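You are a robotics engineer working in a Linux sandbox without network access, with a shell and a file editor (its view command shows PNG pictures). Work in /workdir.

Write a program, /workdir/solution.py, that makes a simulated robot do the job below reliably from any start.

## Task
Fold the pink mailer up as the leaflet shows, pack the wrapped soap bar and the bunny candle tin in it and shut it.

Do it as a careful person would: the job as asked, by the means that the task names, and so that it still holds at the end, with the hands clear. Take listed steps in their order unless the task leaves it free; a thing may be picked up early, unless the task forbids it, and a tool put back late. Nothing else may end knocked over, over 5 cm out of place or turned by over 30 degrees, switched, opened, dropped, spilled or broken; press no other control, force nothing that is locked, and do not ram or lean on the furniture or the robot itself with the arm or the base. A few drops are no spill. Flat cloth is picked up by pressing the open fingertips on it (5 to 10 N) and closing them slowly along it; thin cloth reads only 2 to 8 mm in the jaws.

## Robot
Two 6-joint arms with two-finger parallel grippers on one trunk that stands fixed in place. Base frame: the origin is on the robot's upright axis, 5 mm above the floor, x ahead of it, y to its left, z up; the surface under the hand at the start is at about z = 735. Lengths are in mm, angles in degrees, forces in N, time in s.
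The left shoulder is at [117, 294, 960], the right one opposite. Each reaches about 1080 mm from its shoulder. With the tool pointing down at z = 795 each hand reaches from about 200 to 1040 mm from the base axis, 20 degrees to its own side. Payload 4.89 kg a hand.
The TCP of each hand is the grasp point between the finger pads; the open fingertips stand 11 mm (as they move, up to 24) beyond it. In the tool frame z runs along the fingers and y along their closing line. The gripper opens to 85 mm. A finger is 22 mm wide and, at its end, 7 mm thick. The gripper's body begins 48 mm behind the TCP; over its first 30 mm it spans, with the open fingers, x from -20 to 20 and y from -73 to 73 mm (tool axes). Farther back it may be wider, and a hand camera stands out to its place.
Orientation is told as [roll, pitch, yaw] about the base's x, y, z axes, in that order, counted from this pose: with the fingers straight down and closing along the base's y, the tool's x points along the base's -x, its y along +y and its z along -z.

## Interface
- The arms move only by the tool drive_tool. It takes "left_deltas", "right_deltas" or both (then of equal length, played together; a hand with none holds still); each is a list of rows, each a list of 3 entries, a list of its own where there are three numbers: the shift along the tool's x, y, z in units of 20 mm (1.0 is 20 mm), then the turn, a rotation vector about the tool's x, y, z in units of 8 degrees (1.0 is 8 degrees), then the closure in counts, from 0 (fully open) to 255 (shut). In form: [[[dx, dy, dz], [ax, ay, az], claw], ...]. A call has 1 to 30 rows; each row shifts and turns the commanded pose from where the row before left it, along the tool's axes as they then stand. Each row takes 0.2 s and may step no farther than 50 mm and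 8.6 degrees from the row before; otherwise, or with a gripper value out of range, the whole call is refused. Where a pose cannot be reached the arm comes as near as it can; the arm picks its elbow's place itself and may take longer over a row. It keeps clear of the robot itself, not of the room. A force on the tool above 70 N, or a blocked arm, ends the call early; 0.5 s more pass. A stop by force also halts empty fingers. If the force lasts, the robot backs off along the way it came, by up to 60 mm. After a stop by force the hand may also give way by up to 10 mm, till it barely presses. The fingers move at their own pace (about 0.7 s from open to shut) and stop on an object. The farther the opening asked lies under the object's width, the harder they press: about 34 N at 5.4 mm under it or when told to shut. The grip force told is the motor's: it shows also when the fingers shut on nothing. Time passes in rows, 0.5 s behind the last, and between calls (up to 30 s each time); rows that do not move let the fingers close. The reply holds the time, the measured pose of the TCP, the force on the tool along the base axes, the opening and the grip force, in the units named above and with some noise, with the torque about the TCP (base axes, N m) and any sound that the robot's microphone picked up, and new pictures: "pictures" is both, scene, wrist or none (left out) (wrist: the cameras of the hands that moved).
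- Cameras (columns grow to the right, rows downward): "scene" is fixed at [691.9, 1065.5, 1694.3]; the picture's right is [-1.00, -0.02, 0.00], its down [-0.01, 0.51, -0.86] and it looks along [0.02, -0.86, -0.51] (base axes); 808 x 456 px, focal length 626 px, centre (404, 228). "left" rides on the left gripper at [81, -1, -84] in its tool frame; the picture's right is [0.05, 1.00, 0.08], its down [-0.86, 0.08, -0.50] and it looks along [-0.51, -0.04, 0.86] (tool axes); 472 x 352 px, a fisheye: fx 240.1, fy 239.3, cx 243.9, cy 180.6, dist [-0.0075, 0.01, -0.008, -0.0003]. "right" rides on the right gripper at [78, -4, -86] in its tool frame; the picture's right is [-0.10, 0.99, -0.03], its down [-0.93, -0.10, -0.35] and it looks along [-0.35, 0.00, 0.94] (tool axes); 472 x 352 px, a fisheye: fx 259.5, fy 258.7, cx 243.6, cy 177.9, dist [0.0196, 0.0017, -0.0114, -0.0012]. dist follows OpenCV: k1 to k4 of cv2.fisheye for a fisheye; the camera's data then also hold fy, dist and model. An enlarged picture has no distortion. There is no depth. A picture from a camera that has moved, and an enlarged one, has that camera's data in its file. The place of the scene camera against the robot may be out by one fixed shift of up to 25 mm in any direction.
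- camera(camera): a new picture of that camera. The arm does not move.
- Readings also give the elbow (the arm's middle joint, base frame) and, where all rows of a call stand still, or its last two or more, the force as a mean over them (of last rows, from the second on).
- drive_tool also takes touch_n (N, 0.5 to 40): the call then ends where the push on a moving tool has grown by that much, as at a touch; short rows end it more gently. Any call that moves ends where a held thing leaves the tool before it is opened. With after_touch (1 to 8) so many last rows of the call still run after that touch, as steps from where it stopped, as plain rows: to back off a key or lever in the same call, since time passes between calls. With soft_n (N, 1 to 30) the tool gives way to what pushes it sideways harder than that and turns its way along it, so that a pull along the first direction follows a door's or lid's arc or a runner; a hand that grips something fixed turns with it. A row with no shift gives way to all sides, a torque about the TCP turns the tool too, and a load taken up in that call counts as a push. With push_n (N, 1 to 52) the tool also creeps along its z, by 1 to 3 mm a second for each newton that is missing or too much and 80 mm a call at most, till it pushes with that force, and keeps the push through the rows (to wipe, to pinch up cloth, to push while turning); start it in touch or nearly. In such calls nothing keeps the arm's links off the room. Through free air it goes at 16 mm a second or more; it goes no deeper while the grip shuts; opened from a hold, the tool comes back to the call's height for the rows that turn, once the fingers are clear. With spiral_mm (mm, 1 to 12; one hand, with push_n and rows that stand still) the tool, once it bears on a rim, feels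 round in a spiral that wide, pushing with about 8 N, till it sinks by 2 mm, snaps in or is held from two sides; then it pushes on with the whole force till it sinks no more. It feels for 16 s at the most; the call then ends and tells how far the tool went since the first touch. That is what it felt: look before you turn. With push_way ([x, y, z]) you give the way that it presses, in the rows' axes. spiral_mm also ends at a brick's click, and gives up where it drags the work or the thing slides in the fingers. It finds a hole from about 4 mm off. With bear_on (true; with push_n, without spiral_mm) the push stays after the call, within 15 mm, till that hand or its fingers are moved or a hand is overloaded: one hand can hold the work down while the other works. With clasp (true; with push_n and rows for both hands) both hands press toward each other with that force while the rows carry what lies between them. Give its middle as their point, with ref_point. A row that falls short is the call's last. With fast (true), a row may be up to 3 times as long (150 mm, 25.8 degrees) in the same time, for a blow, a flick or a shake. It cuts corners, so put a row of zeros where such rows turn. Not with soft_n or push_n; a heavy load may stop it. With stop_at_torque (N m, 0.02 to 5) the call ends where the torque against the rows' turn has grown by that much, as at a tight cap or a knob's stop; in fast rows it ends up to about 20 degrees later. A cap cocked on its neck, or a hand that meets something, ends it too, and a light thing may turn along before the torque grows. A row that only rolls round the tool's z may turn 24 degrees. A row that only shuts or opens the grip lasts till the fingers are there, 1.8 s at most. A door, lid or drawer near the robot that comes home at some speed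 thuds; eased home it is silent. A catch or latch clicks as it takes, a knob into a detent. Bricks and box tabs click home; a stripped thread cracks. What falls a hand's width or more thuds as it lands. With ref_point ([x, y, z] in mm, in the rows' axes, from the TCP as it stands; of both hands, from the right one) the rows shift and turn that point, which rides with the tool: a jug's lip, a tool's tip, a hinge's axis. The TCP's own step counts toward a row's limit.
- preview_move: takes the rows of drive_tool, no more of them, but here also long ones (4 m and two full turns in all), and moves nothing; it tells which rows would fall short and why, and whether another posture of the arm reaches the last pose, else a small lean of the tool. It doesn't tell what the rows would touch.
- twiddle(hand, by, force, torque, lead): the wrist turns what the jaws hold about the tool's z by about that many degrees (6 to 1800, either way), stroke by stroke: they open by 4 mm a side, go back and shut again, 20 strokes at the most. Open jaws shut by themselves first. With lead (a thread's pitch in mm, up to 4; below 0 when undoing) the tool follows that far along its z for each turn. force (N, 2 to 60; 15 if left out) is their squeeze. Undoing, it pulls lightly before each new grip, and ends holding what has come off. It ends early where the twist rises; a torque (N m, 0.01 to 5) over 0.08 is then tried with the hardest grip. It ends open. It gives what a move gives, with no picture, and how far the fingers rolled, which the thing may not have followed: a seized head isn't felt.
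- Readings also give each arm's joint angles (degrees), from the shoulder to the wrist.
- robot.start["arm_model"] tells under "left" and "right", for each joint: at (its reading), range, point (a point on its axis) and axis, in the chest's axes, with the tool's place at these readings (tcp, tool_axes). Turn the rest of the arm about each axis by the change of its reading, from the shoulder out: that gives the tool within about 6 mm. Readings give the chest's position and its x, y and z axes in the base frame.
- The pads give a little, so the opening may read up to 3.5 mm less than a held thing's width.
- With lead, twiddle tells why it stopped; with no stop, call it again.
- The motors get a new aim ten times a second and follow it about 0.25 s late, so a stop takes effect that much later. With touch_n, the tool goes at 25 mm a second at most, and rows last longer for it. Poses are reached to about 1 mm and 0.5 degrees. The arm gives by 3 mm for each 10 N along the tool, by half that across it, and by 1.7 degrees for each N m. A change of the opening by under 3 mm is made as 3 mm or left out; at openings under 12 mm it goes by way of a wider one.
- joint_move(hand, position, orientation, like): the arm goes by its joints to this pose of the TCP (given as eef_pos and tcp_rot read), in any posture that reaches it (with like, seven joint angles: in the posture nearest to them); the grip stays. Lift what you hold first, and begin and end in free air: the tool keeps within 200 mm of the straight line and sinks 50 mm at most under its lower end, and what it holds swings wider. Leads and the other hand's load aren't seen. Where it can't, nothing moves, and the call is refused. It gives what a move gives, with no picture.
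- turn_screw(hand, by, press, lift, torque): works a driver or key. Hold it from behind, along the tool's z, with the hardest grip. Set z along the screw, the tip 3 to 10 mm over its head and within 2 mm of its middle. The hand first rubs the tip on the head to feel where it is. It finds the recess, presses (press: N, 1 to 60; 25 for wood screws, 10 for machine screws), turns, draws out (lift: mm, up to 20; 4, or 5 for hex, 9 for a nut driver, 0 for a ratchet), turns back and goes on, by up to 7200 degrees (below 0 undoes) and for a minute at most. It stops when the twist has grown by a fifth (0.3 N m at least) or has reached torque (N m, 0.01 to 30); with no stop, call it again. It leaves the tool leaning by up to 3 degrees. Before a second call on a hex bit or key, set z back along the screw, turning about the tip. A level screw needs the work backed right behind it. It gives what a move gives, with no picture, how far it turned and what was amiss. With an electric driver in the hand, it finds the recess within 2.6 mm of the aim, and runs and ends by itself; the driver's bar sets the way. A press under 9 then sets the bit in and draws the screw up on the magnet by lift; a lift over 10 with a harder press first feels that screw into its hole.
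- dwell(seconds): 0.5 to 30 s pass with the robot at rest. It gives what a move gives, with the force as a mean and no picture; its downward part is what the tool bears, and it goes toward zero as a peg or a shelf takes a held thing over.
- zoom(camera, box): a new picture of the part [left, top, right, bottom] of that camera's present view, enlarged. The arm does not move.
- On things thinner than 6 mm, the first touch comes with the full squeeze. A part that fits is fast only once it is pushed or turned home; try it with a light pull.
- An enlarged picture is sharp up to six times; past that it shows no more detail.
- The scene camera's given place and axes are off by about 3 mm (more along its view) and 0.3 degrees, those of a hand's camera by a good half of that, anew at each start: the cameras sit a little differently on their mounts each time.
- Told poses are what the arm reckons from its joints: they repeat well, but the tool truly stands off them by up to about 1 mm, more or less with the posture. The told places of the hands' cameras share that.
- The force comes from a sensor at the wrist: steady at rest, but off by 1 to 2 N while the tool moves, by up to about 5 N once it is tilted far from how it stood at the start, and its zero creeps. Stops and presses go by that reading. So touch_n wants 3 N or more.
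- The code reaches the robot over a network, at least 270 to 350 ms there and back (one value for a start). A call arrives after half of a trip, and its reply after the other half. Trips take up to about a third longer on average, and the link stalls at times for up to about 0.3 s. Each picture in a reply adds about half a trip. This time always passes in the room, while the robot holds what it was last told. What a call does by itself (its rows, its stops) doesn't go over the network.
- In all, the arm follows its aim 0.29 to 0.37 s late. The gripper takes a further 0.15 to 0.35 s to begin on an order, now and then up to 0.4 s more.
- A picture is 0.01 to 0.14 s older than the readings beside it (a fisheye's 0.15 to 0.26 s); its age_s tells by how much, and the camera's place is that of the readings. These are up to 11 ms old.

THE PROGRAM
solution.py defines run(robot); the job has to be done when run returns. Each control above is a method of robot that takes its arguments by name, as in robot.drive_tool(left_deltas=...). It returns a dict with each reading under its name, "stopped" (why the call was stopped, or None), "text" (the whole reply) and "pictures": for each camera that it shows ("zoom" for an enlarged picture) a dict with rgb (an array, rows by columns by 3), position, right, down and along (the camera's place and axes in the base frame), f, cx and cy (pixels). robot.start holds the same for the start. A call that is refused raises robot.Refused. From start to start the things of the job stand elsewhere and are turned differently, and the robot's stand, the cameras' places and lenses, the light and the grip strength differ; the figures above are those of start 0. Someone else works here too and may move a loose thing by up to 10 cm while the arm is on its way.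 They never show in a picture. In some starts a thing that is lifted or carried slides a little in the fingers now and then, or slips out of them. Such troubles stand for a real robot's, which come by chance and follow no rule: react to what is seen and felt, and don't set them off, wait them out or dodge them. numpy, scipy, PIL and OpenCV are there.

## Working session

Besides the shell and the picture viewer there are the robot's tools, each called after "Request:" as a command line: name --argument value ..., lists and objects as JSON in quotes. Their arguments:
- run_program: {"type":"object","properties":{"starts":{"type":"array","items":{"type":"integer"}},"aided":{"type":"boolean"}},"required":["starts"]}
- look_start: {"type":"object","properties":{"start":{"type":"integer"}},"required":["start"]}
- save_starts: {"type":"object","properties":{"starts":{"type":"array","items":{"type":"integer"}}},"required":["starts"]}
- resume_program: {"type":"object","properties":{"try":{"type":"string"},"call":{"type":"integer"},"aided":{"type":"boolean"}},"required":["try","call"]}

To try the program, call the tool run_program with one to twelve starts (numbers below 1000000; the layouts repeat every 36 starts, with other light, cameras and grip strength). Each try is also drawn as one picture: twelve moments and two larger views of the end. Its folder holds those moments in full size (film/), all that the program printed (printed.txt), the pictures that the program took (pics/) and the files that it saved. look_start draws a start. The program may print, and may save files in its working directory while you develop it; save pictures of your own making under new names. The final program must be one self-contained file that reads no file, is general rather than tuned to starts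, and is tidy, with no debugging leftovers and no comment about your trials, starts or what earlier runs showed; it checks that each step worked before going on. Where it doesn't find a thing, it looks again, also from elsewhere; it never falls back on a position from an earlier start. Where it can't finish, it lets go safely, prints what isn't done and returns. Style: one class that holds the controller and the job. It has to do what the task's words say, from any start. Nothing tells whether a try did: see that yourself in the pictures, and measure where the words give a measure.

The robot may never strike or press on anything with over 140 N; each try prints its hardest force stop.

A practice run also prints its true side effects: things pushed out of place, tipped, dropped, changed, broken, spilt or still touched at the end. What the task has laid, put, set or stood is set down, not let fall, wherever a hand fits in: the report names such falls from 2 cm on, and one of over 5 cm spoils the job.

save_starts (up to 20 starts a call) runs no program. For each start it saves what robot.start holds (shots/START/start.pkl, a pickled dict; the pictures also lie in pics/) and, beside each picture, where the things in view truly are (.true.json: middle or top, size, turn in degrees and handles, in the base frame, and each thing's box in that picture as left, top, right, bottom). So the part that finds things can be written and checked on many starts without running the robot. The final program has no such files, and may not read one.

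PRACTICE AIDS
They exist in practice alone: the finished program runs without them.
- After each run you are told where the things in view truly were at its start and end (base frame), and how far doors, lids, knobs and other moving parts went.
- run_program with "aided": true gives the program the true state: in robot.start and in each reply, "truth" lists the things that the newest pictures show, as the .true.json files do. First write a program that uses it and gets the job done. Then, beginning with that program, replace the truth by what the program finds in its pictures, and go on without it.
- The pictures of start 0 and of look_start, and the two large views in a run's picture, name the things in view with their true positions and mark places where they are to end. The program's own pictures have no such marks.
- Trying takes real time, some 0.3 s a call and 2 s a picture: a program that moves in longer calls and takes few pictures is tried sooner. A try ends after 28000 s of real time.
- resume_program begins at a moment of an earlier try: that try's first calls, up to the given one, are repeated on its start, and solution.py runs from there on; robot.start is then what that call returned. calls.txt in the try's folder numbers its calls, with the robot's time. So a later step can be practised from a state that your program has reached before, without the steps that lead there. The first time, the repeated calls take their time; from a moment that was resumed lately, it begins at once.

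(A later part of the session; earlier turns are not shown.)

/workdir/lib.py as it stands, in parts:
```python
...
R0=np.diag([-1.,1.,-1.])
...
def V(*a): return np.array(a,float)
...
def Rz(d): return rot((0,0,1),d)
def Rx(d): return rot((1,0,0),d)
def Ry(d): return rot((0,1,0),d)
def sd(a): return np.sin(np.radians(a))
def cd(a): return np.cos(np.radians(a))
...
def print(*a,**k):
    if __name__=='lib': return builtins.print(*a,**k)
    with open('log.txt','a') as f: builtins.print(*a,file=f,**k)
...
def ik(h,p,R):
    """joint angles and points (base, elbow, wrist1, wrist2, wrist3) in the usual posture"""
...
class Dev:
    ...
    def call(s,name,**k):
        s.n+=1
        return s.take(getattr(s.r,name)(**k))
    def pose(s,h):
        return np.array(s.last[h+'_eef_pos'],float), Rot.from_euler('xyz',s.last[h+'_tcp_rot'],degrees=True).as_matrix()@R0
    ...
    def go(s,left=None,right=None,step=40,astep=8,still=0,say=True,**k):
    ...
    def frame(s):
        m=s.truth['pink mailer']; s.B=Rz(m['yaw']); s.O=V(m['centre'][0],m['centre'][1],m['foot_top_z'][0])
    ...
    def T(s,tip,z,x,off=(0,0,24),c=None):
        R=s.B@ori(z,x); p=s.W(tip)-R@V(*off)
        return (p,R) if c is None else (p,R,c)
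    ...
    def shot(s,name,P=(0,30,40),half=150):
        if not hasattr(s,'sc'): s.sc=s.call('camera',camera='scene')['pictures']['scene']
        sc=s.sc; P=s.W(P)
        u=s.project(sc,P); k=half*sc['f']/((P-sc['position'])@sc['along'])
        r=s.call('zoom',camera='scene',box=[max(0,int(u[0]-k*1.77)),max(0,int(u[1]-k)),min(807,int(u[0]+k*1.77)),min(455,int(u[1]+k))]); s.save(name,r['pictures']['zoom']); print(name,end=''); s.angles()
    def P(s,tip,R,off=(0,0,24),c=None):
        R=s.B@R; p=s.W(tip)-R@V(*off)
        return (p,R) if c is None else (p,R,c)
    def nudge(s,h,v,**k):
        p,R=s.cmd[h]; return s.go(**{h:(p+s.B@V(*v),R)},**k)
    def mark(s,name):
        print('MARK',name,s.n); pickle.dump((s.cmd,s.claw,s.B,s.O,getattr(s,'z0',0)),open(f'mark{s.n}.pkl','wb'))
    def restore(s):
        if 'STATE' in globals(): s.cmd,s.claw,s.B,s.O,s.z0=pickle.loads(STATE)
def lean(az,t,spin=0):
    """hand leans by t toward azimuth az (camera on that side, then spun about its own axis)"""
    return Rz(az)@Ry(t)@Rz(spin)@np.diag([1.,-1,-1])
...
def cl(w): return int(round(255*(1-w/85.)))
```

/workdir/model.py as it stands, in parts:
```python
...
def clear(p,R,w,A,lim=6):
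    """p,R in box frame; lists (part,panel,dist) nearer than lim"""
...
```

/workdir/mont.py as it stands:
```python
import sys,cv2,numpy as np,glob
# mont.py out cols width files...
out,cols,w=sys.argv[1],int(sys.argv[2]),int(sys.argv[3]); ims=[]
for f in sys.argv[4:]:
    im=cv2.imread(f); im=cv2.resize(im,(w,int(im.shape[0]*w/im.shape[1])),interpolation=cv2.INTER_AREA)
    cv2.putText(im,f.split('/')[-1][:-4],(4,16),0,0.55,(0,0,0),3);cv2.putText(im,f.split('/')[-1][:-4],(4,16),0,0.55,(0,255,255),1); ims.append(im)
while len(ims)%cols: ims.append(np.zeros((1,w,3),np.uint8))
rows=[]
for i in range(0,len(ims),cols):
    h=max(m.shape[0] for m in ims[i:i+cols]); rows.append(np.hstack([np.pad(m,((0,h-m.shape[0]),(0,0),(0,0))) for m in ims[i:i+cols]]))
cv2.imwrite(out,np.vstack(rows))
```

Request:
run_program --starts '[4]' --aided true

```text
start 4: the program ran to its end; ended at 43 s after 26 calls; force stops 0; side effects: the hand isn't clear of gift mailer; picture: runs/015_start4/film.png
truly, at the start (base frame, mm): pink mailer middle [591.0, 77.0, 732.0], turned -81.0 degrees; wrapped soap bar middle [876.0, -35.0, 742.0], turned -132.0 degrees; pink mailer inside top [595.0, 78.0, 734.0], turned -81.0 degrees; bunny candle tin middle [723.0, 304.0, 740.0], turned 104.0 degrees; pink mailer left inner wall middle [560.0, 268.0, 732.0], turned to -0.0 degrees (shut 90.0, open 0.0); pink mailer left wall top middle [565.0, 235.0, 732.0], turned to -0.0 degrees (shut 90.0, open 0.0); pink mailer left outer wall middle [571.0, 200.0, 732.0], turned to -0.0 degrees (shut 90.0, open 0.0); pink mailer right inner wall middle [622.0, -114.0, 732.0], turned to -0.0 degrees (shut 90.0, open 0.0); pink mailer right wall top middle [616.0, -81.0, 732.0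], turned to -0.0 degrees (shut 90.0, open 0.0); pink mailer right front ear middle [528.0, -47.0, 732.0], turned to -0.0 degrees (shut 90.0, open 0.0); pink mailer left back ear middle [653.0, 201.0, 732.0], turned to 0.0 degrees (shut 90.0, open 0.0); pink mailer right outer wall middle [611.0, -46.0, 732.0], turned to -0.0 degrees (shut 90.0, open 0.0); pink mailer left front ear middle [492.0, 175.0, 732.0], turned to -0.0 degrees (shut 90.0, open 0.0); pink mailer left lid wing middle [736.0, 207.0, 732.0], turned to 0.0 degrees (shut 90.0, open 0.0); striped carousel roof middle [556.0, 483.0, 753.0], turned -97.0 degrees; pink mailer right back ear middle [689.0, -21.0, 732.0], turned to 0.0 degrees (shut 90.0, open 0.0)
truly, at the end (base frame, mm): pink mailer middle [591.0, 85.0, 732.0], turned -81.0 degrees; wrapped soap bar middle [876.0, -35.0, 742.0], turned -132.0 degrees; pink mailer inside top [595.0, 86.0, 734.0], turned -81.0 degrees; bunny candle tin middle [723.0, 304.0, 740.0], turned 104.0 degrees; pink mailer right outer wall middle [610.0, -38.0, 732.0], turned to 0.0 degrees (shut 90.0, open 0.0); pink mailer right wall top middle [615.0, -73.0, 732.0], turned to 0.0 degrees (shut 90.0, open 0.0); pink mailer right back ear middle [689.0, -14.0, 732.0], turned to 0.0 degrees (shut 90.0, open 0.0); pink mailer right front ear middle [527.0, -39.0, 732.0], turned to 0.0 degrees (shut 90.0, open 0.0); pink mailer right inner wall middle [620.0, -106.0, 732.0], turned to -0.0 degrees (shut 90.0, open 0.0); pink mailer back wall middle [673.0, 98.0, 732.0], turned to -0.0 degrees (shut 90.0, open 0.0); pink mailer front wall middle [509.0, 73.0, 732.0], turned to 0.0 degrees (shut 90.0, open 0.0); pink mailer right lid wing middle [769.0, 6.0,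 732.0], turned to 0.0 degrees (shut 90.0, open 0.0); pink mailer lid middle [753.0, 110.0, 732.0], turned to 0.0 degrees (shut 90.0, open 0.0); pink mailer left outer wall middle [572.0, 209.0, 732.0], turned to 0.0 degrees (shut 90.0, open 0.0); pink mailer left back ear middle [654.0, 209.0, 732.0], turned to 0.0 degrees (shut 90.0, open 0.0); pink mailer left front ear middle [493.0, 184.0, 732.0], turned to 0.0 degrees (shut 90.0, open 0.0)
truly, parts that move: pink mailer left inner wall turns from 90 (shut) to 0 (open) degrees: -0 at the start, -0 to -0 on the way, 0 at the end; pink mailer left wall top turns from 90 (shut) to 0 (open) degrees: -0 at the start, -0 to -0 on the way, -0 at the end; pink mailer left outer wall turns from 90 (shut) to 0 (open) degrees: -0 at the start, -0 to -0 on the way, 0 at the end; pink mailer right inner wall turns from 90 (shut) to 0 (open) degrees: -0 at the start, -0 to -0 on the way, -0 at the end; pink mailer right wall top turns from 90 (shut) to 0 (open) degrees: -0 at the start, -0 to -0 on the way, 0 at the end; pink mailer right front ear turns from 90 (shut) to 0 (open) degrees: -0 at the start, -0 to -0 on the way, 0 at the end; pink mailer left back ear turns from 90 (shut) to 0 (open) degrees: 0 at the start, 0 to 0 on the way, 0 at the end; pink mailer right outer wall turns from 90 (shut) to 0 (open) degrees: -0 at the start, -0 to -0 on the way, 0 at the end
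```

```bash
cd /workdir; ./L; python3 mont.py v/a.png 3 600 last/t0.png last/t1.png last/t2.png
```

```text
#1 t4 r err [ 0.2  0.5 -0.1] F [0.7 0.4 0.3] op 33.6    @[0. 0. 1.] y-81 t0
#2 t6 r err [0.  0.3 2. ] F [-0.1 -1.1  6.5] op 33.6    @[0. 0. 1.] y-81 t0
[232.    0.3  -0. ]
#3 t8 r err [1.4 0.7 1.4] F [ 4.6 -0.4  5.8] op 33.9    @[-4.   0.6  1. ] y-81 t0
[220.4   0.8  -0.2]
t0    @[-4.   0.6  1. ] y-81 t0
#6 t11 r err [0.4 0.2 1.5] F [ 1.5 -0.   5.6] op 4.3    @[-7.9  1.3  1. ] y-81 t0
[219.4   0.2   0.9]
t1    @[-7.9  1.3  1. ] y-81 t0
#9 t14 r err [-1.2  0.6  1.4] F [-3.   0.1  5.9] op 4.3    @[-7.9  1.3  1. ] y-81 t0
#10 t16 r err [-0.2  0.6  1.3] F [ 0.3 -1.1  5.6] op 4.3    @[-7.9  1.3  1. ] y-81 t0
#11 t18 r err [-0.   2.   1.3] F [0.7 3.1 5.1] op 4.3    @[-7.9  1.3  1. ] y-81 t0
#12 t20 r err [ 0.3  0.6 -0.9] F [0.4 0.  0. ] op 4.3    @[-7.9  1.3  1. ] y-81 t0
#13 t21 r err [ 0.   0.3 -0.7] F [ 0.4  0.  -0.3] op 4.3    @[-7.9  1.3  1. ] y-81 t0
t2    @[-7.9  1.3  1. ] y-81 t0
#15 t24 r err [0.2 1.  1.5] F [ 0.7 -0.9  5. ] op 4.3    @[-7.9  1.3  1. ] y-81 t0
#16 t27 r err [0.2 1.  1.5] F [ 0.4 -0.3  1. ] op 40.3    @[-7.9  1.3  1. ] y-81 t0
#17 t28 r err [ 0.2  0.5 -0. ] F [ 0.5 -0.1  0.3] op 40.3    @[-7.9  1.3  1. ] y-81 t0
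slot probe
#19 t33 r err [-0.  -0.5  4.6] F [ 2.6 -4.4 12.9] op 0.0    @[0. 0. 1.] y-81 t0
75 [74.8, -0.4, 1.62]
#22 t37 r err [-0.7  0.7  2.5] F [ 1.  -2.6  8.2] op 0.0    @[0. 0. 1.] y-81 t0
86.8 [85.96, 0.82, -0.5]
#25 t42 r err [0.1 0.7 4.2] F [ 2.1 -4.2 15.5] op 0.0    @[0. 0. 1.] y-81 t0
93.2 [93.06, 0.76, 1.23]
```

View /workdir/v/a.png

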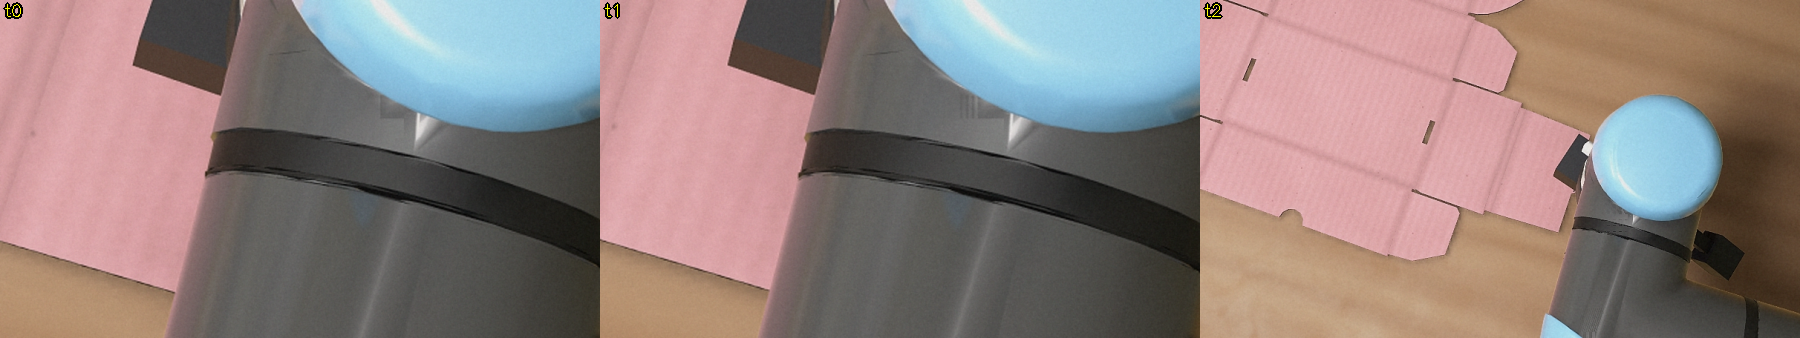

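```bash
cd /workdir
cat > prim.py <<'E'
UP=V(0,0,1)
def press(d,h,tip,R,off,f=30,pre=(0,0,0),via=()):
    tip=V(*tip)
    d.go(**{h:list(via)+[d.P(tip+V(0,0,80),R,off,255),d.P(tip+V(0,0,6),R,off)]},say=0)
    d.go(**{h:d.P(tip-V(0,0,0.42*f),R,off)},step=6,still=1,say=0)
    F=d.B.T@d.F(h)+V(*pre); d.nudge(h,(F[0]*0.35,F[1]*0.35,0),still=1)
def lift(d,h,hinge,out,L,R,off=(-11,0,24),a1=40,via=(),i1=8):
    hinge=V(*hinge,0); out=V(*out,0)
    d.go(**{h:list(via)+[d.P(hinge+out*(L+7)+UP*40,R,off,255),d.P(hinge+out*(L+7)+UP*5,R,off)]},say=0)
    d.go(**{h:d.P(hinge+out*(L+7)-UP*3,R,off)},step=4,still=1,say=0); z0=d.tip(h,off)[2]
    d.go(**{h:[d.P(hinge+out*(L+7)+UP*(z0-0.5),R,off),d.P(hinge+out*(L-4)+UP*(z0-0.5),R,off)]},step=4,still=1)
    e=(d.tip(h,off)-hinge)@out; print('edge',round(e,1),round(z0,1))
    for A in ((1.5,3,4.5,6,8,10,12,14),np.linspace(17,a1,7)):
        d.go(**{h:[d.P(hinge+UP*z0+(e-np.interp(a,(0,10,20,a1),(4.5,i1,i1,3)))*(out*cd(a)+UP*sd(a)),R,off) for a in A]})
    return z0
def face(hinge,out,a,r):
    out=V(*out,0); return V(*hinge,1.4)+r*(out*cd(a)+UP*sd(a))+1.4*(out*sd(a)-UP*cd(a))
def fwpinch(d,a,c=None,dy=0,dz=0):
    return d.P(V(0,-51.5+dy,1.4+dz)+28*V(0,-cd(a),sd(a)),Rx(90-a)@lean(0,0),(0,0,24),c)
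E
cat > e7.py <<'E'
def run(robot):
    d=Dev(robot); d.frame()
    d.go(right=(V(600,-250,1000),R0,255),pictures='scene',say=0)
    press(d,'left',(0,20,2.8),lean(180,35),(11,0,24),45)
    R=lean(-90,0); off=(-11,0,24)
    lift(d,'right',(22,-51.5),(0,-1),62.8,R,a1=45)
    d.go(right=[d.P(face((22,-51.5),(0,-1),100,45),R,off)],step=10)
    d.go(right=[d.P((22,-105,47),R,off),d.P((22,-105,95),R,off)]); d.nudge('left',(0,0,25),say=0)
    d.go(left=d.P((-200,0,150),lean(180,35)),right=fwpinch(d,90,0,-18,65))
    d.go(right=[fwpinch(d,90,0,-18)]+[fwpinch(d,90,int(255*k),-18*(1-k)) for k in (.2,.4,.6,.8,1)],still=4)
    d.go(right=[fwpinch(d,a) for a in range(95,131,5)]); print(d.last['right_wrist_torque'])
    d.go(right=[fwpinch(d,a) for a in (135,140)]); print(d.last['right_wrist_torque'])
    d.shot('f140')
    import time; t=time.time(); d.call('dwell',seconds=25); print('real',time.time()-t)
    d.go(right=[fwpinch(d,a) for a in range(135,89,-5)]); print(d.last['right_wrist_torque'])
    d.go(right=fwpinch(d,90,dz=40),step=10); d.shot('up',(0,50,40),200)
    d.B=Rz(-90); d.O[:2]=(570,0)
    d.go(right=[fwpinch(d,90,dz=40),fwpinch(d,90)],step=15,astep=4)
    d.go(right=fwpinch(d,90,cl(50)),still=3); d.go(right=[fwpinch(d,90,dz=70),d.P((250,100,150),lean(0,0),c=255)],pictures='scene'); d.frame()
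    d.shot('front',(0,60,40),230)
    press(d,'left',(0,0,2.8),lean(180,35,90),(0,6,24),45)
    d.mark('held')
    R=Ry(15)@lean(90,0); off=(-11,5.7,24)
    lift(d,'right',(10,214),(0,1),56.8,R,off,a1=36,i1=7)
E
cat > mk <<'E'
#!/bin/bash
cd /workdir; cat lib.py prim.py $1 > solution.py
[ -n "$2" ] && python3 -c "print('STATE=',open('$2','rb').read())" >> solution.py
python3 -m py_compile solution.py
E
./mk e7.py; python3 -c "
from lib import *
print(Ry(15)@lean(90,0)); print(lean(180,35,90))"
```

```text
[[ 0.   1.  -0.3]
 [ 1.  -0.   0. ]
 [-0.  -0.3 -1. ]]
[[-0.  -0.8  0.6]
 [-1.   0.  -0. ]
 [-0.  -0.6 -0.8]]
```

Request:
run_program --starts '[4]' --aided true

```text
start 4: the program ran to its end; ended at 100 s after 34 calls; force stops 0; side effects: gift mailer is still touched; gift mailer flap is still touched; picture: runs/016_start4/film.png
truly, at the start (base frame, mm): pink mailer middle [591.0, 77.0, 732.0], turned -81.0 degrees; wrapped soap bar middle [876.0, -35.0, 742.0], turned -132.0 degrees; pink mailer inside top [595.0, 78.0, 734.0], turned -81.0 degrees; bunny candle tin middle [723.0, 304.0, 740.0], turned 104.0 degrees; pink mailer left inner wall middle [560.0, 268.0, 732.0], turned to -0.0 degrees (shut 90.0, open 0.0); pink mailer left wall top middle [565.0, 235.0, 732.0], turned to -0.0 degrees (shut 90.0, open 0.0); pink mailer left outer wall middle [571.0, 200.0, 732.0], turned to -0.0 degrees (shut 90.0, open 0.0); pink mailer right inner wall middle [622.0, -114.0, 732.0], turned to -0.0 degrees (shut 90.0, open 0.0); pink mailer right wall top middle [616.0, -81.0, 732.0], turned to -0.0 degrees (shut 90.0, open 0.0); pink mailer right front ear middle [528.0, -47.0, 732.0], turned to -0.0 degrees (shut 90.0, open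 0.0); pink mailer left back ear middle [653.0, 201.0, 732.0], turned to 0.0 degrees (shut 90.0, open 0.0); pink mailer right outer wall middle [611.0, -46.0, 732.0], turned to -0.0 degrees (shut 90.0, open 0.0); pink mailer left front ear middle [492.0, 175.0, 732.0], turned to -0.0 degrees (shut 90.0, open 0.0); pink mailer left lid wing middle [736.0, 207.0, 732.0], turned to 0.0 degrees (shut 90.0, open 0.0); striped carousel roof middle [556.0, 483.0, 753.0], turned -97.0 degrees; pink mailer right back ear middle [689.0, -21.0, 732.0], turned to 0.0 degrees (shut 90.0, open 0.0)
truly, at the end (base frame, mm): pink mailer middle [571.0, -1.0, 732.0], turned -90.0 degrees; wrapped soap bar middle [884.0, -42.0, 742.0], turned -124.0 degrees; pink mailer inside top [575.0, -1.0, 734.0], turned -90.0 degrees; bunny candle tin middle [723.0, 304.0, 740.0], turned 104.0 degrees; pink mailer tuck flap middle [808.0, -1.0, 750.0], turned to 33.0 degrees (shut 90.0, open 0.0); pink mailer front wall middle [515.0, 0.0, 763.0], turned to 83.3 degrees (shut 90.0, open 0.0); pink mailer back wall middle [654.0, -1.0, 732.0], turned to -0.0 degrees (shut 90.0, open 0.0); pink mailer left front ear middle [515.0, 112.0, 762.0], turned to -1.2 degrees (shut 90.0, open 0.0); pink mailer left outer wall middle [571.0, 124.0, 733.0], turned to 0.5 degrees (shut 90.0, open 0.0); pink mailer lid middle [735.0, -1.0, 733.0], turned to 1.0 degrees (shut 90.0, open 0.0); pink mailer right front ear middle [515.0, -113.0, 762.0], turned to -1.2 degrees (shut 90.0, open 0.0); pink mailer left back ear middle [652.0, 112.0, 733.0], turned to 0.6 degrees (shut 90.0, open 0.0); pink mailer right outer wall middle [570.0, -126.0, 732.0], turned to 0.0 degrees (shut 90.0, open 0.0); pink mailer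 right back ear middle [652.0, -113.0, 732.0], turned to 0.0 degrees (shut 90.0, open 0.0); pink mailer right lid wing middle [735.0, -106.0, 733.0], turned to 0.0 degrees (shut 90.0, open 0.0); pink mailer left wall top middle [571.0, 159.0, 733.0], turned to 0.0 degrees (shut 90.0, open 0.0)
truly, parts that move: pink mailer left inner wall turns from 90 (shut) to 0 (open) degrees: -0 at the start, -0 to -0 on the way, -0 at the end; pink mailer left wall top turns from 90 (shut) to 0 (open) degrees: -0 at the start, -0 to -0 on the way, 0 at the end; pink mailer left outer wall turns from 90 (shut) to 0 (open) degrees: -0 at the start, -0 to 0.6 on the way, 0.5 at the end; pink mailer right inner wall turns from 90 (shut) to 0 (open) degrees: -0 at the start, -0 to -0 on the way, 0 at the end; pink mailer right wall top turns from 90 (shut) to 0 (open) degrees: -0 at the start, -0 to -0 on the way, 0 at the end; pink mailer right front ear turns from 90 (shut) to 0 (open) degrees: -0 at the start, -7 to -0 on the way, -1.2 at the end; pink mailer left back ear turns from 90 (shut) to 0 (open) degrees: 0 at the start, 0 to 0.6 on the way, 0.6 at the end; pink mailer right outer wall turns from 90 (shut) to 0 (open) degrees: -0 at the start, -0 to -0 on the way, 0 at the end
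```

```bash
cd /workdir; ./L; python3 mont.py v/a.png 3 600 last/f140.png last/up.png last/front.png
```

```text
#4 t9 l err [ 0.6  3.2 18.2] F [-0.7 -1.4 40.9] op 0.0    @[0. 0. 1.] y-81 t0
#7 t16 r err [-0.  -4.   0.6] F [  0.3 -13.8   5.4] op 0.0    @[0. 0. 1.] y-81 t0
edge 63.0 -0.5
#8 t19 r err [-0.4 -7.7 -2.4] F [ -1.  -22.7   0.9] op 0.0   fw=9.6 @[0. 0. 1.] y-81 t0
#9 t21 r err [-0.  -3.   1.5] F [  0.3 -12.    5.5] op 0.0   fw=44.0 @[0. 0. 1.] y-81 t0
#10 t23 r err [-0.3 -0.4 -0.6] F [ 0.9 -4.2  0. ] op 0.0   fw=99.1 @[0. 0. 1.] y-81 t0
#11 t25 r err [-0.2  0.4 -0.3] F [ 0.3  0.1 -0.7] op 0.0   fw=48.5 @[0. 0. 1.] y-81 t0
#13 t31 l err [-0.5 -0.3 -0.4] F [ 0.8 -0.  -1.1] op 0.0   fw=48.5 @[0. 0. 1.] y-81 t0
#13 t31 r err [-0.1  0.3 -0.8] F [ 0.6  0.  -0.3] op 85.3   fw=48.5 @[0. 0. 1.] y-81 t0
#14 t34 r err [-0.5  5.4 10.1] F [ 0.5  5.3 20.2] op 3.2   fw=87.8 @[0.3 8.1 1. ] y-81 t0
#15 t36 r err [0.3 3.9 7.1] F [-2.3  6.7 20.7] op 2.9   fw=130.3 @[ 1.5 -3.3  1. ] y-81 t0
[-0.4, 0.03, 0.25]
#16 t38 r err [0.8 3.6 5.9] F [-5.   9.9 19.5] op 2.9   fw=139.6 lfe=-6.0 rfe=-6.0 @[ 1.3 -4.3  1. ] y-81 t0
[-0.42, -0.18, 0.53]
f140   fw=139.7 lfe=-6.7 rfe=-6.7 @[ 1.3 -4.3  1. ] y-81 t0
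real 53.38226795196533
#20 t68 r err [ 0.8 -1.6  9.5] F [  6.2 -12.4  24.9] op 3.2   fw=92.7 lfe=-1.2 rfe=-1.2 @[ 1.3 -4.3  1. ] y-81 t0
[0.06, 0.89, 0.03]
#21 t70 r err [ 0.3  0.  -0.8] F [ 0.4  0.1 -0.7] op 2.9   fw=84.8 lfe=-1.2 rfe=-1.2 @[ 1.  -0.2 26. ] y-81 t5
up   fw=84.8 lfe=-1.2 rfe=-1.2 @[ 1.  -0.2 26. ] y-81 t5
#23 t73 r err [-0.2  0.8  9.7] F [ 4.  -3.9 25. ] op 2.9   fw=90.4 lbe=0.6 lfe=-1.2 low=0.6 rfe=-1.2 @[1. 1. 1.] y-90 t0
#24 t76 r err [-0.2  0.9  9.8] F [0.3 0.3 0.5] op 49.6   fw=83.4 lbe=0.6 lfe=-1.2 low=0.6 rfe=-1.2 @[1. 1. 1.] y-90 t0
#25 t79 r err [ 0.4  0.4 -0.5] F [0.2 0.1 0.2] op 0.0   lbe=0.6 lfe=-1.2 low=0.6 rfe=-1.2 @[1. 1. 1.] y-90 t0
front   lbe=0.6 lfe=-1.2 low=0.6 rfe=-1.2 @[0. 0. 1.] y-90 t0
#29 t87 l err [-0.   3.1 16.8] F [ 3.2 -1.4 38.5] op 0.0   fw=83.3 lbe=0.6 lfe=-1.2 low=0.6 l=0.5 rfe=-1.2 @[0. 0. 1.] y-90 t0
MARK held 29
#32 t95 r err [0.7 3.7 0.6] F [ 0.9 10.2  2.2] op 0.0   fw=83.3 lbe=0.6 lfe=-1.2 low=0.6 l=0.5 rfe=-1.2 @[0. 0. 1.] y-90 t0
edge 56.8 -1.3
#33 t97 r err [0.9 6.8 2.1] F [-2.7 20.5  1.2] op 0.0   bw=0.4 fw=83.3 lbe=0.6 lfe=-1.2 low=0.5 l=4.1 rfe=-1.2 tf=2.6 @[0. 0. 1.] y-90 t0
#34 t100 r err [0.7 3.6 0.9] F [ 0.6 10.7  2.7] op 0.0   fw=83.3 lbe=0.6 lfe=-1.2 low=0.5 l=1.2 rfe=-1.2 tf=32.6 @[0. 0. 1.] y-90 t0
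```

View /workdir/v/a.png

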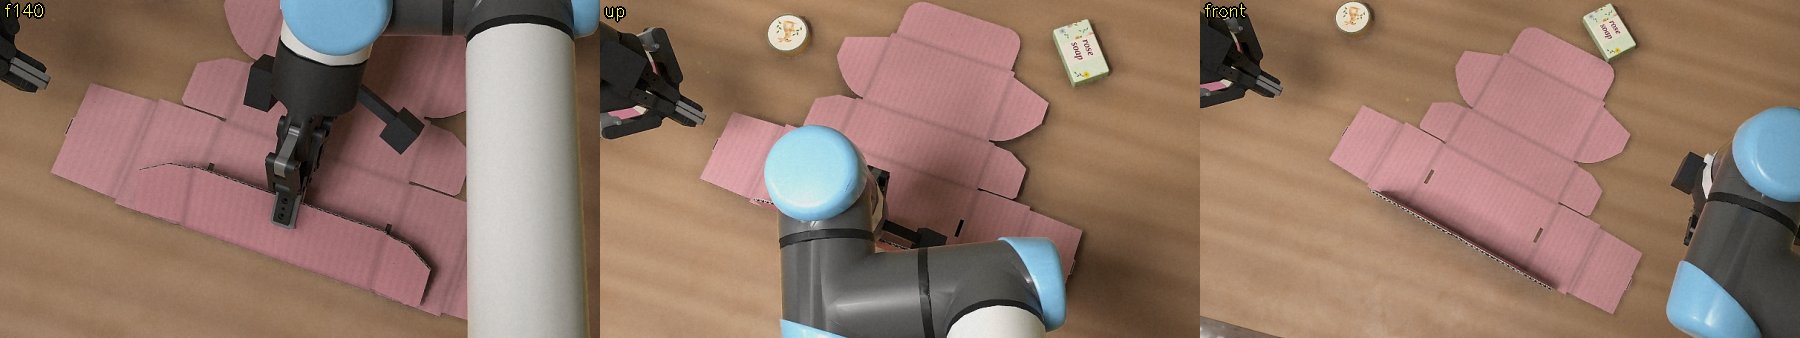

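```bash
cd /workdir; cat >> prim.py <<'E'
FING=np.array([(sx*x,sy*y,24-z) for sx in(-1,1) for sy in(-1,1) for x,y,z in [(11,6,k) for k in range(0,38,4)]+[(7.5,12,6)]+[(7.5+6*k/38,13.5+17*k/38,11+k) for k in range(0,39,3)]],float)
def earpose(s,back,a,r=35,z=32):
    """box-frame TCP pose that holds an ear at angle a"""
    g=-1 if back else 1
    R=lean(np.interp(a,(30,150),(0,-90)),np.interp(a,(60,150),(38,16))) if back else lean(-90,0)
    u=V(cd(a),g*sd(a),0); n=V(-sd(a),g*cd(a),0); H=V(89.9,-g*51.5,0)
    p=H+r*u+UP*z-R@V(0,0,24); P=p+FING@R.T-H; P=P[(P[:,2]<54)&(P@u<48)]
    p=p-n*((P@n).max()+1.4)
    if s<0: M=np.diag([-1.,1,1]); p=M@p; R=M@R@np.diag([1.,-1,1])
    return p,R
def W(d,pr,c=None): return d.P(pr[0],pr[1],(0,0,0),c)
E
cat > t.py <<'E'
from model import *
exec(open('prim.py').read())
for back in (1,0):
  for a in range(-30,181,15):
    p,R=earpose(1,back,a); A=dict(fw=88,bw=88,tf=25); A['rbe']=min(max(a,0),160) if back else 88; A['rfe']=0 if back else min(max(a,0),160)
    print(a,p+R@V(0,0,24),clear(p,R,0,A,8),ik('right',V(570,0,731)+Rz(-90)@p,Rz(-90)@R)[0].round())
E
python3 t.py
```

```text
-30 [102.5  99.6  32. ] link/rlw:7.3 [  2.  41. 102. 144.  52. -88.]
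-15 [118.2  81.3  32. ] fol/rbe:7.2 [  0.  39. 106. 145.  52. -89.]
0 [124.9  70.4  32. ] fol/rbe:-1.0 [ -0.  38. 108. 146.  52. -90.]
15 [128.1  58.8  32. ] pad/rbe:6.0 fol/rbe:-0.3 [ -1.  37. 110. 146.  52. -91.]
30 [127.   45.7  32. ] pad/rbe:1.2 fol/rbe:-0.9 [ -0.  36. 112. 148.  52. -91.]
45 [123.7  35.8  32. ] pad/rbe:0.4 fol/rbe:-0.8 [  0.  35. 119. 163.  53. -76.]
60 [118.   27.3  32. ] pad/rbe:-0.0 fol/rbe:-0.7 [  2.  35. 124. 177.  56. -60.]
75 [110.8  20.9  32. ] pad/rbe:-0.2 fol/rbe:-0.3 [  6.  34. 126. 184.  64. -44.]
90 [102.2  16.5  32. ] pad/rbe:-0.2 fol/rbe:0.1 [ 11.  34. 125. 185.  74. -30.]
105 [93.1 14.4 32. ] pad/rbe:0.1 fol/rbe:0.8 [ 16.  33. 123. 182.  82. -16.]
120 [83.7 14.7 32. ] pad/rbe:0.4 fol/rbe:1.5 [ 20.  33. 120. 176.  89.  -3.]
135 [74.6 17.3 32. ] pad/rbe:0.7 fol/rbe:2.0 [ 23.  33. 115. 168.  94.  11.]
150 [66.4 22.3 32. ] pad/rbe:0.9 fol/rbe:2.5 [ 24.  34. 110. 159.  96.  23.]
165 [59.5 29.7 32. ] pad/rbe:-1.2 fol/rbe:0.6 box/l:2.2 box/tf:3.0 box/rlw:3.0 [ 25.  35. 108. 158.  97.  24.]
180 [54.9 39.5 32. ] pad/bw:1.2 pad/rbe:-1.4 fol/bw:6.4 fol/rbe:-1.4 body/tf:5.1 box/l:-0.8 box/tf:-0.3 box/rlw:5.7 [ 25.  36. 107. 157.  97.  24.]
-30 [111.3 -84.5  32. ]  [ 21.  25. 119. 144.  90.  21.]
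-15 [120.2 -73.7  32. ] pad/rfe:7.7 [ 20.  25. 119. 144.  90.  20.]
0 [124.9 -63.9  32. ] pad/rfe:-1.4 fol/rfe:-1.1 [ 19.  26. 118. 143.  90.  19.]
15 [127.5 -56.5  32. ] pad/rfe:-0.9 fol/rfe:-1.4 [ 18.  26. 117. 143.  90.  18.]
30 [129.2 -49.5  32. ] pad/rfe:2.3 fol/rfe:-1.2 [ 18.  27. 116. 143.  90.  18.]
45 [128.9 -41.   32. ] pad/rfe:5.3 fol/rfe:-1.4 [ 18.  27. 115. 142.  90.  18.]
60 [125.6 -31.7  32. ] pad/rfe:7.8 fol/rfe:-1.0 [ 18.  28. 113. 141.  90.  18.]
75 [118.9 -23.   32. ] fol/rfe:-0.3 [ 18.  29. 111. 140.  90.  18.]
90 [108.8 -16.5  32. ] fol/rfe:-0.8 [ 19.  30. 109. 140.  90.  19.]
105 [100.8 -12.4  32. ] pad/rbe:5.7 fol/rfe:-0.9 box/tf:7.1 [ 20.  31. 108. 139.  90.  20.]
120 [ 90.6 -10.7  32. ] pad/rbe:3.4 fol/rfe:0.2 fol/rbe:7.3 box/tf:4.9 [ 20.  32. 107. 138.  90.  20.]
135 [ 79.4 -12.5  32. ] pad/rfe:7.2 pad/rbe:7.5 fol/rfe:1.6 box/tf:6.6 [ 22.  32. 106. 138.  90.  22.]
150 [ 68.5 -18.5  32. ] pad/rfe:4.7 fol/rfe:2.7 [ 23.  32. 106. 138.  90.  23.]
165 [ 59.6 -29.3  32. ] pad/rfe:-1.1 fol/rfe:-1.2 [ 24.  32. 106. 138.  90.  24.]
180 [ 54.9 -39.1  32. ] pad/fw:1.1 pad/rfe:-1.4 fol/fw:2.1 fol/rfe:-1.4 [ 25.  31. 107. 139.  90.  25.]
```

```bash
cd /workdir; cat > e8.py <<'E'
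def arc(r,a,x=10): return V(x,51.5+r*cd(a),1.4+r*sd(a))
def ears(d,h,s):
    for back in (1,0):
        p,R=earpose(s,back,-25)
        d.go(**{h:[W(d,(p+V(s*70,0,70) if back else p+V(s*50,20,60),R)),W(d,(p+V(s*20,0,20),R)) if back else W(d,(p+V(0,0,45),R)),W(d,(p,R))]})
        d.go(**{h:[W(d,earpose(s,back,a)) for a in range(-15,91,15)]})
        d.go(**{h:[W(d,earpose(s,back,a)) for a in (105,120,135,150,160)]})
        d.go(**{h:[W(d,earpose(s,back,a)) for a in (170,)]})
        p,R=earpose(s,back,140)
        d.go(**{h:[W(d,(p,R)),W(d,(p+V(0,-10*back,50),R))]})
def run(robot):
    d=Dev(robot); d.restore(); d.call('camera',camera='scene')
    R=Ry(15)@lean(90,0); off=(-11,5.7,24)
    z0=lift(d,'right',(10,214),(0,1),56.8,R,off,a1=36,i1=6)
    d.go(right=d.P((10,245,30),R,off),step=5)
    for A in ((17,21,25),(30,35,40,45,50)): d.go(right=[d.P(arc(202,a)-17*UP,R,off) for a in A])
    d.go(right=[d.P(arc(190,a),R,off) for a in range(55,101,5)])
    d.go(right=[d.P(arc(188,a),R,off) for a in range(90,39,-10)])
    d.nudge('left',(0,0,30),say=0)
    press(d,'left',(-175,0,2.8),lean(180,35),(11,0,24),40)
    d.call('camera',camera='scene')
    d.go(right=[d.P(arc(188,a),R,off) for a in range(50,131,10)])
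    d.go(right=d.P(face((10,51.5),(0,1),125,55),R,off))
    d.go(right=[d.P(face((10,51.5),(0,1),a,55),R,off) for a in (135,145,150,156)]); d.shot('b150',(0,0,40),180)
    d.call('dwell',seconds=6)
    d.go(right=[d.P(face((10,51.5),(0,1),125,55),R,off),d.P(arc(190,130),R,off),d.P(arc(190,100),R,off),d.P(arc(200,80),R,off),d.P((200,130,200),lean(30,20),off)],pictures='scene')
    d.mark('walls')
    ears(d,'right',1)
    d.go(right=d.P((200,0,130),lean(0,35)),left=[d.P((-175,0,30),lean(180,35)),d.P((-220,60,130),lean(180,35))],pictures='scene'); d.shot('ears',(0,0,60),180)
    press(d,'right',(30,0,2.8),lean(0,25),(11,0,24),45)
    ears(d,'left',-1)
    d.go(left=d.P((-230,0,100),lean(180,0)),pictures='scene'); d.shot('ears2',(0,0,60),180)
    d.mark('ears')
E
./mk e8.py runs/016_start4/mark29.pkl; sed -n 28,31p runs/016_start4/calls.txt | cut -c1-150
```

```text
28 85.3 s drive_tool
29 86.6 s drive_tool
30 91.1 s drive_tool
31 92.7 s drive_tool
```

Request:
resume_program --try "016_start4" --call 29 --aided true

```text
start 4: the program ran to its end; ended at 196 s after 50 calls; force stops 0; side effects: gift mailer is still touched; picture: runs/017_start4/film.png
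truly, at the start (base frame, mm): pink mailer middle [591.0, 77.0, 732.0], turned -81.0 degrees; wrapped soap bar middle [876.0, -35.0, 742.0], turned -132.0 degrees; pink mailer inside top [595.0, 78.0, 734.0], turned -81.0 degrees; bunny candle tin middle [723.0, 304.0, 740.0], turned 104.0 degrees; pink mailer left inner wall middle [560.0, 268.0, 732.0], turned to -0.0 degrees (shut 90.0, open 0.0); pink mailer left wall top middle [565.0, 235.0, 732.0], turned to -0.0 degrees (shut 90.0, open 0.0); pink mailer left outer wall middle [571.0, 200.0, 732.0], turned to -0.0 degrees (shut 90.0, open 0.0); pink mailer right inner wall middle [622.0, -114.0, 732.0], turned to -0.0 degrees (shut 90.0, open 0.0); pink mailer right wall top middle [616.0, -81.0, 732.0], turned to -0.0 degrees (shut 90.0, open 0.0); pink mailer right front ear middle [528.0, -47.0, 732.0], turned to -0.0 degrees (shut 90.0, open 0.0); pink mailer left back ear middle [653.0, 201.0, 732.0], turned to 0.0 degrees (shut 90.0, open 0.0); pink mailer right outer wall middle [611.0, -46.0, 732.0], turned to -0.0 degrees (shut 90.0, open 0.0); pink mailer left front ear middle [492.0, 175.0, 732.0], turned to -0.0 degrees (shut 90.0, open 0.0); pink mailer left lid wing middle [736.0, 207.0, 732.0], turned to 0.0 degrees (shut 90.0, open 0.0); striped carousel roof middle [556.0, 483.0, 753.0], turned -97.0 degrees; pink mailer right back ear middle [689.0, -21.0, 732.0], turned to 0.0 degrees (shut 90.0, open 0.0)
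truly, at the end (base frame, mm): pink mailer middle [612.0, 34.0, 732.0], turned -107.0 degrees; wrapped soap bar middle [884.0, -42.0, 742.0], turned -124.0 degrees; pink mailer inside top [616.0, 33.0, 734.0], turned -107.0 degrees; bunny candle tin middle [723.0, 304.0, 740.0], turned 104.0 degrees; pink mailer right front ear middle [524.0, -57.0, 762.0], turned to -3.7 degrees (shut 90.0, open 0.0); pink mailer right outer wall middle [575.0, -85.0, 732.0], turned to 0.1 degrees (shut 90.0, open 0.0); pink mailer right wall top middle [564.0, -119.0, 732.0], turned to 0.0 degrees (shut 90.0, open 0.0); pink mailer front wall middle [559.0, 51.0, 763.0], turned to 83.3 degrees (shut 90.0, open 0.0); pink mailer right back ear middle [646.0, -94.0, 755.0], turned to -8.7 degrees (shut 90.0, open 0.0); pink mailer back wall middle [678.0, 14.0, 759.0], turned to 56.5 degrees (shut 90.0, open 0.0); pink mailer left front ear middle [592.0, 158.0, 762.0], turned to -1.1 degrees (shut 90.0, open 0.0); pink mailer right inner wall middle [554.0, -151.0, 732.0], turned to 0.0 degrees (shut 90.0, open 0.0); pink mailer right lid wing middle [675.0, -90.0, 835.0], turned to 38.7 degrees (shut 90.0, open 0.0); pink mailer left wall top middle [659.0, 187.0, 732.0], turned to 0.0 degrees (shut 90.0, open 0.0); pink mailer left inner wall middle [669.0, 219.0, 732.0], turned to 0.1 degrees (shut 90.0, open 0.0); pink mailer left outer wall middle [649.0, 154.0, 732.0], turned to 0.0 degrees (shut 90.0, open 0.0)
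truly, parts that move: pink mailer left inner wall turns from 90 (shut) to 0 (open) degrees: -0 at the start, -0 to 0.7 on the way, 0.1 at the end; pink mailer left wall top turns from 90 (shut) to 0 (open) degrees: -0 at the start, -0.7 to 0.1 on the way, 0 at the end; pink mailer left outer wall turns from 90 (shut) to 0 (open) degrees: -0 at the start, -0 to 2.7 on the way, 0 at the end; pink mailer right inner wall turns from 90 (shut) to 0 (open) degrees: -0 at the start, -0.1 to -0 on the way, 0 at the end; pink mailer right wall top turns from 90 (shut) to 0 (open) degrees: -0 at the start, -0.2 to -0 on the way, 0 at the end; pink mailer right front ear turns from 90 (shut) to 0 (open) degrees: -0 at the start, -7 to 1.3 on the way, -3.7 at the end; pink mailer left back ear turns from 90 (shut) to 0 (open) degrees: 0 at the start, -27.8 to 0.6 on the way, -8.7 at the end; pink mailer right outer wall turns from 90 (shut) to 0 (open) degrees: -0 at the start, -0 to 0.7 on the way, 0.1 at the end
```

```bash
cd /workdir; ./L; python3 mont.py v/a.png 3 600 last/b150.png last/ears.png last/ears2.png
```

```text
#4 t94 r err [-0.1  3.6  1. ] F [-0.5 12.6  0.4] op 0.0   fw=83.3 lbe=0.6 lfe=-1.2 low=0.6 l=0.5 rfe=-1.2 @[0. 0. 1.] y-90 t0
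edge 56.8 -1.1
#5 t97 r err [-0.   5.9  2.9] F [-0.8 17.7  1.1] op 0.0   bw=0.5 fw=83.3 lbe=0.6 lfe=-1.2 low=0.5 l=4.4 rfe=-1.2 tf=2.4 @[0. 0. 1.] y-90 t0
#6 t100 r err [0.1 4.1 2.8] F [-0.3 11.6  2.7] op 0.0   fw=83.3 lbe=0.6 lfe=-1.2 low=0.5 l=2.9 rfe=-1.2 tf=29.5 @[0. 0. 1.] y-90 t0
#7 t101 r err [ 0.3  6.2 10.5] F [-0.7 16.4 13.3] op 0.0   fw=83.3 lbe=0.6 lfe=-1.2 low=0.5 rfe=-1.2 tf=48.7 @[0. 0. 1.] y-90 t0
#8 t103 r err [-0.   0.2  0.5] F [1.5 1.6 0.4] op 0.0   bw=6.9 fw=83.3 lbe=0.6 lfe=-1.2 low=0.5 l=8.8 rfe=-1.2 tf=49.2 @[0. 0. 1.] y-90 t0
#9 t105 r err [-0.2 -0.8  0. ] F [1.8 1.9 0.8] op 0.0   bw=27.0 fw=83.3 lbe=0.6 lfe=-1.2 low=0.5 l=17.0 rfe=-1.2 tf=45.8 @[0. 0. 1.] y-90 t0
#10 t108 r err [ 0.3 -0.4  0.2] F [0.7 2.  1.8] op 0.0   bw=80.6 fw=83.3 lbe=0.6 lfe=-1.2 llw=0.5 low=0.5 l=18.0 rfe=-1.2 tf=38.7 @[0. 0. 1.] y-90 t0
#11 t110 r err [ 0.2  0.3 -0. ] F [1.4 0.2 2. ] op 0.0   bw=35.9 fw=83.3 lbe=0.6 lfe=-1.2 low=0.5 l=6.9 rfe=-1.2 tf=27.5 @[0. 0. 1.] y-90 t0
#15 t118 l err [-1.3  3.1 15.9] F [ 2.3 -1.4 40.3] op 0.0   bw=36.2 fw=83.3 lbe=0.6 lfe=-1.2 liw=0.6 llw=0.5 lwt=-0.5 l=6.6 tf=27.0 @[-1. -1.  1.] y-90 t0
#17 t122 r err [-0.1 -0.2 -0.7] F [ 1.8 -0.6  1.9] op 0.0   bw=116.8 fw=83.3 lbe=0.6 lfe=-1.2 liw=0.7 llw=0.5 lwt=-0.6 l=13.7 rfe=-1.2 tf=27.4 @[-1. -1.  1.] y-90 t0
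#18 t124 r err [ 0.4  0.6 -0.3] F [ 1.5 -0.   3.1] op 0.0   bw=122.9 fw=83.3 lbe=0.6 lfe=-1.2 liw=0.7 llw=0.5 lwt=-0.7 l=5.8 tf=24.5 @[-1. -1.  1.] y-90 t0
#19 t126 r err [-0.   4.2  6.7] F [ 2.1  6.2 14.8] op 0.0   bw=144.8 fw=83.3 lbe=-16.6 lfe=-1.2 liw=0.7 llw=0.5 lwt=-0.7 l=5.8 rbe=-16.6 @[-1. -1.  1.] y-90 t0
b150   bw=147.1 fw=83.1 lbe=-24.8 lfe=-1.2 liw=0.7 llw=0.5 lwt=-0.7 l=4.6 rbe=-24.8 @[-1. -1.  1.] y-90 t0
#23 t138 r err [-2.5 -0.8 -1.3] F [ 1.8 -1.   1.4] op 0.0  the right forearm leant on something, up to 18 N bw=88.1 fw=82.1 lbe=-12.3 lfe=-1.2 liw=0.7 lwt=-0.7 l=6.6 rbe=-12.3 tf=24.2 @[-1. -1.  1.] y-90 t0
MARK walls 23
#24 t140 r err [ 82.4  49.3 163.4] F [ 1.8 -1.   1.2] op 0.0 stopped in row 2 (right hand): the arm was blocked; the commanded pose is now the measured one the right forearm leant on something, up to 29 N bw=88.1 fw=82.1 lbe=-12.3 lfe=-1.2 liw=0.7 lwt=-0.7 l=6.6 rbe=-12.3 tf=24.2 @[-1. -1.  1.] y-90 t0
#25 t141 r err [ 92.9 131.2 153.7] F [ 2.  -0.7  1.3] op 0.0 stopped in row 2 (right hand): the arm was blocked; the commanded pose is now the measured one the right forearm leant on something, up to 26 N bw=88.1 fw=82.1 lbe=-12.3 lfe=-1.2 liw=0.6 lwt=-0.7 l=6.6 rbe=-12.3 tf=24.2 @[-1. -1.  1.] y-90 t0
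#26 t146 r err [ 0.3 -0.2  1.1] F [ 1.8 -0.1 -1.3] op 0.0  the right forearm leant on something, up to 11 N lbe=-12.3 lfe=-1.1 llw=9.9 low=2.7 rbe=-12.3 rfe=-1.1 rlw=82.3 @[-45.  21.   6.] y-78 t3
#27 t148 r err [ 0.2 -0.7  1. ] F [ 1.8  0.3 -1. ] op 0.0   lbe=-12.3 lfe=-1.1 llw=9.7 low=2.7 rbe=-12.3 rfe=-1.1 rlw=86.6 @[-45.  25.   6.] y-76 t3
#28 t149 r err [-0.6 -1.1  0.9] F [ 0.8  0.3 -1.7] op 0.0   lbe=-12.3 lfe=-1.1 llw=1.7 rbe=-12.3 rfe=-1.1 rlw=45.2 row=0.7 @[-43.   9.   1.] y-81 t0
#29 t152 r err [-0.9 -0.3  0.8] F [ 0.2 -0.2  0.4] op 0.0   bw=88.3 fw=81.5 lbe=-12.3 lfe=-1.1 llw=1.7 rfe=-1.1 row=0.7 @[-43.   9.   1.] y-81 t0
#30 t154 r err [-0.2 -0.7  0.7] F [ 0.9 -0.7  0.5] op 0.0   lbe=-12.3 lfe=-1.1 llw=1.7 rbe=-12.3 rfe=1.3 rlw=45.2 row=0.5 @[-46.  10.   1.] y-82 t0
#31 t156 r err [-0.9 -0.4  0.7] F [1.3 0.8 0.2] op 0.0   fw=76.7 lbe=-12.3 lfe=-1.1 llw=1.7 rbe=-12.3 rfe=-2.2 rlw=45.1 @[-50.   8.   1.] y-84 t0
#32 t158 r err [-0.6 -0.6  0.9] F [0.4 0.5 0.2] op 0.0   fw=74.3 lbe=-12.3 lfe=-1.1 llw=1.7 rbe=-12.3 rfe=-2.2 rlw=45.1 @[-50.   6.   1.] y-85 t0
#33 t159 r err [-0.8 -0.9  0.8] F [ 0.2 -0.2  0.1] op 0.0   lbe=-12.3 lfe=-1.1 llw=1.7 rbe=-12.3 rfe=-1.4 rlw=45.1 @[-50.   6.   1.] y-85 t0
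#34 t163 l err [ 40.9 -54.1 -79.5] F [ 1.3 -0.1 -1.5] op 0.0 stopped in row 14 (right hand): the arm was blocked (forearm on something outside); the commanded pose is now the measured one the right forearm leant on something, up to 24 N bw=86.6 fw=74.3 lbe=-12.3 lfe=-1.1 llw=1.7 l=6.3 rlw=45.1 @[-50.   6.   1.] y-85 t0
#34 t163 r err [-3.9 -2.4  0.1] F [ 3.2 -1.2  0.4] op 0.0 stopped in row 14 (right hand): the arm was blocked (forearm on something outside); the commanded pose is now the measured one the right forearm leant on something, up to 24 N bw=86.6 fw=74.3 lbe=-12.3 lfe=-1.1 llw=1.7 l=6.3 rlw=45.1 @[-50.   6.   1.] y-85 t0
ears   bw=86.6 fw=74.3 lbe=-12.3 lfe=-1.1 llw=1.7 l=6.3 rlw=45.1 @[-50.   6.   1.] y-85 t0
#38 t169 r err [-0.8  4.3 17.8] F [-2.1 -1.8 43. ] op 0.0   bw=75.5 fw=74.3 lbe=-12.3 lfe=-1.1 llw=1.7 rbe=-12.3 rfe=-1.4 row=0.4 @[-50.   6.   1.] y-85 t0
#39 t172 l err [ 0.9 -0.8 -1.1] F [ 1.5 -0.7 -0.9] op 0.0   bw=27.5 fw=74.3 lbe=-2.7 llw=-8.8 l=4.4 rbe=-2.7 rfe=-1.4 row=0.4 @[-49.   8.   1.] y-85 t0
#40 t176 l err [ 0.6 -0.7 -1.6] F [-0.6  0.1 -0.4] op 0.0   bw=47.2 fw=74.3 lbe=-6.0 lfe=-1.1 llw=-8.8 rbe=-6.0 rfe=-1.4 row=0.4 @[-49.   8.   1.] y-85 t0
#41 t178 l err [ 0.8 -0.4 -1.5] F [-0.3 -0.7  0.5] op 0.0   bw=47.3 fw=74.3 lbe=-6.0 lfe=-1.1 l=4.5 rbe=-6.0 rfe=-1.4 rlw=38.7 row=0.4 @[-49.   8.   1.] y-85 t0
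#42 t180 l err [ 0.9 -0.5 -1.8] F [-1.2 -0.8  0.9] op 0.0   bw=47.3 fw=74.3 lbe=-6.0 lfe=-1.1 l=4.5 rbe=-6.0 rfe=-1.4 rlw=38.7 row=0.4 @[-49.   8.   1.] y-85 t0
#43 t181 l err [ 0.9 -0.9 -1.2] F [-0.9  0.   0.4] op 0.0   bw=47.4 fw=74.3 lbe=-6.0 lfe=-1.1 l=4.5 rbe=-6.0 rfe=-1.4 rlw=38.7 row=0.4 @[-49.   8.   1.] y-85 t0
#44 t185 l err [ 1.5 -0.9 -1.1] F [ 0.5 -0.4  0.5] op 0.0   bw=47.5 fw=74.3 lfe=-1.1 rbe=-6.1 rfe=-1.4 rlw=38.7 row=0.4 @[-49.   8.   1.] y-85 t0
#45 t187 l err [-1.3 -3.4 -1.1] F [-7.6 -9.2  1.6] op 0.0   bw=55.5 fw=89.2 lbe=-8.4 lfe=-1.1 rbe=-8.3 rfe=-6.6 rlw=38.7 @[-39.  32.   1.] y-101 t0
#46 t189 l err [ 1.3 -0.9 -0.6] F [ 0.5 -0.1  0.5] op 0.0   bw=56.5 fw=83.6 lfe=-1.1 l=4.6 rbe=-8.6 rfe=-3.8 rlw=38.7 @[-35.  39.   1.] y-106 t0
#47 t190 l err [ 1.  -0.8 -0.4] F [ 0.1 -0.3 -0.2] op 0.0   bw=56.5 fw=83.3 lfe=-1.1 l=4.6 rbe=-8.6 rfe=-3.8 rlw=38.7 @[-35.  39.   1.] y-106 t0
#48 t192 l err [ 1.2 -0.5 -1.1] F [ 0.4 -0.3 -0.2] op 0.0   bw=56.5 fw=83.4 lbe=-8.7 lfe=-1.1 l=4.6 rbe=-8.7 rfe=-3.7 rlw=38.7 @[-35.  41.   1.] y-107 t0
#49 t196 l err [ 1.5 -0.6 -0.9] F [ 0.6 -0.2  0.3] op 0.0   bw=56.5 fw=83.3 lfe=-1.1 rbe=-8.7 rfe=-3.7 rlw=38.7 @[-35.  41.   1.] y-107 t0
ears2   bw=56.5 fw=83.3 lfe=-1.1 rbe=-8.7 rfe=-3.7 rlw=38.7 @[-35.  41.   1.] y-107 t0
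MARK ears 50
```

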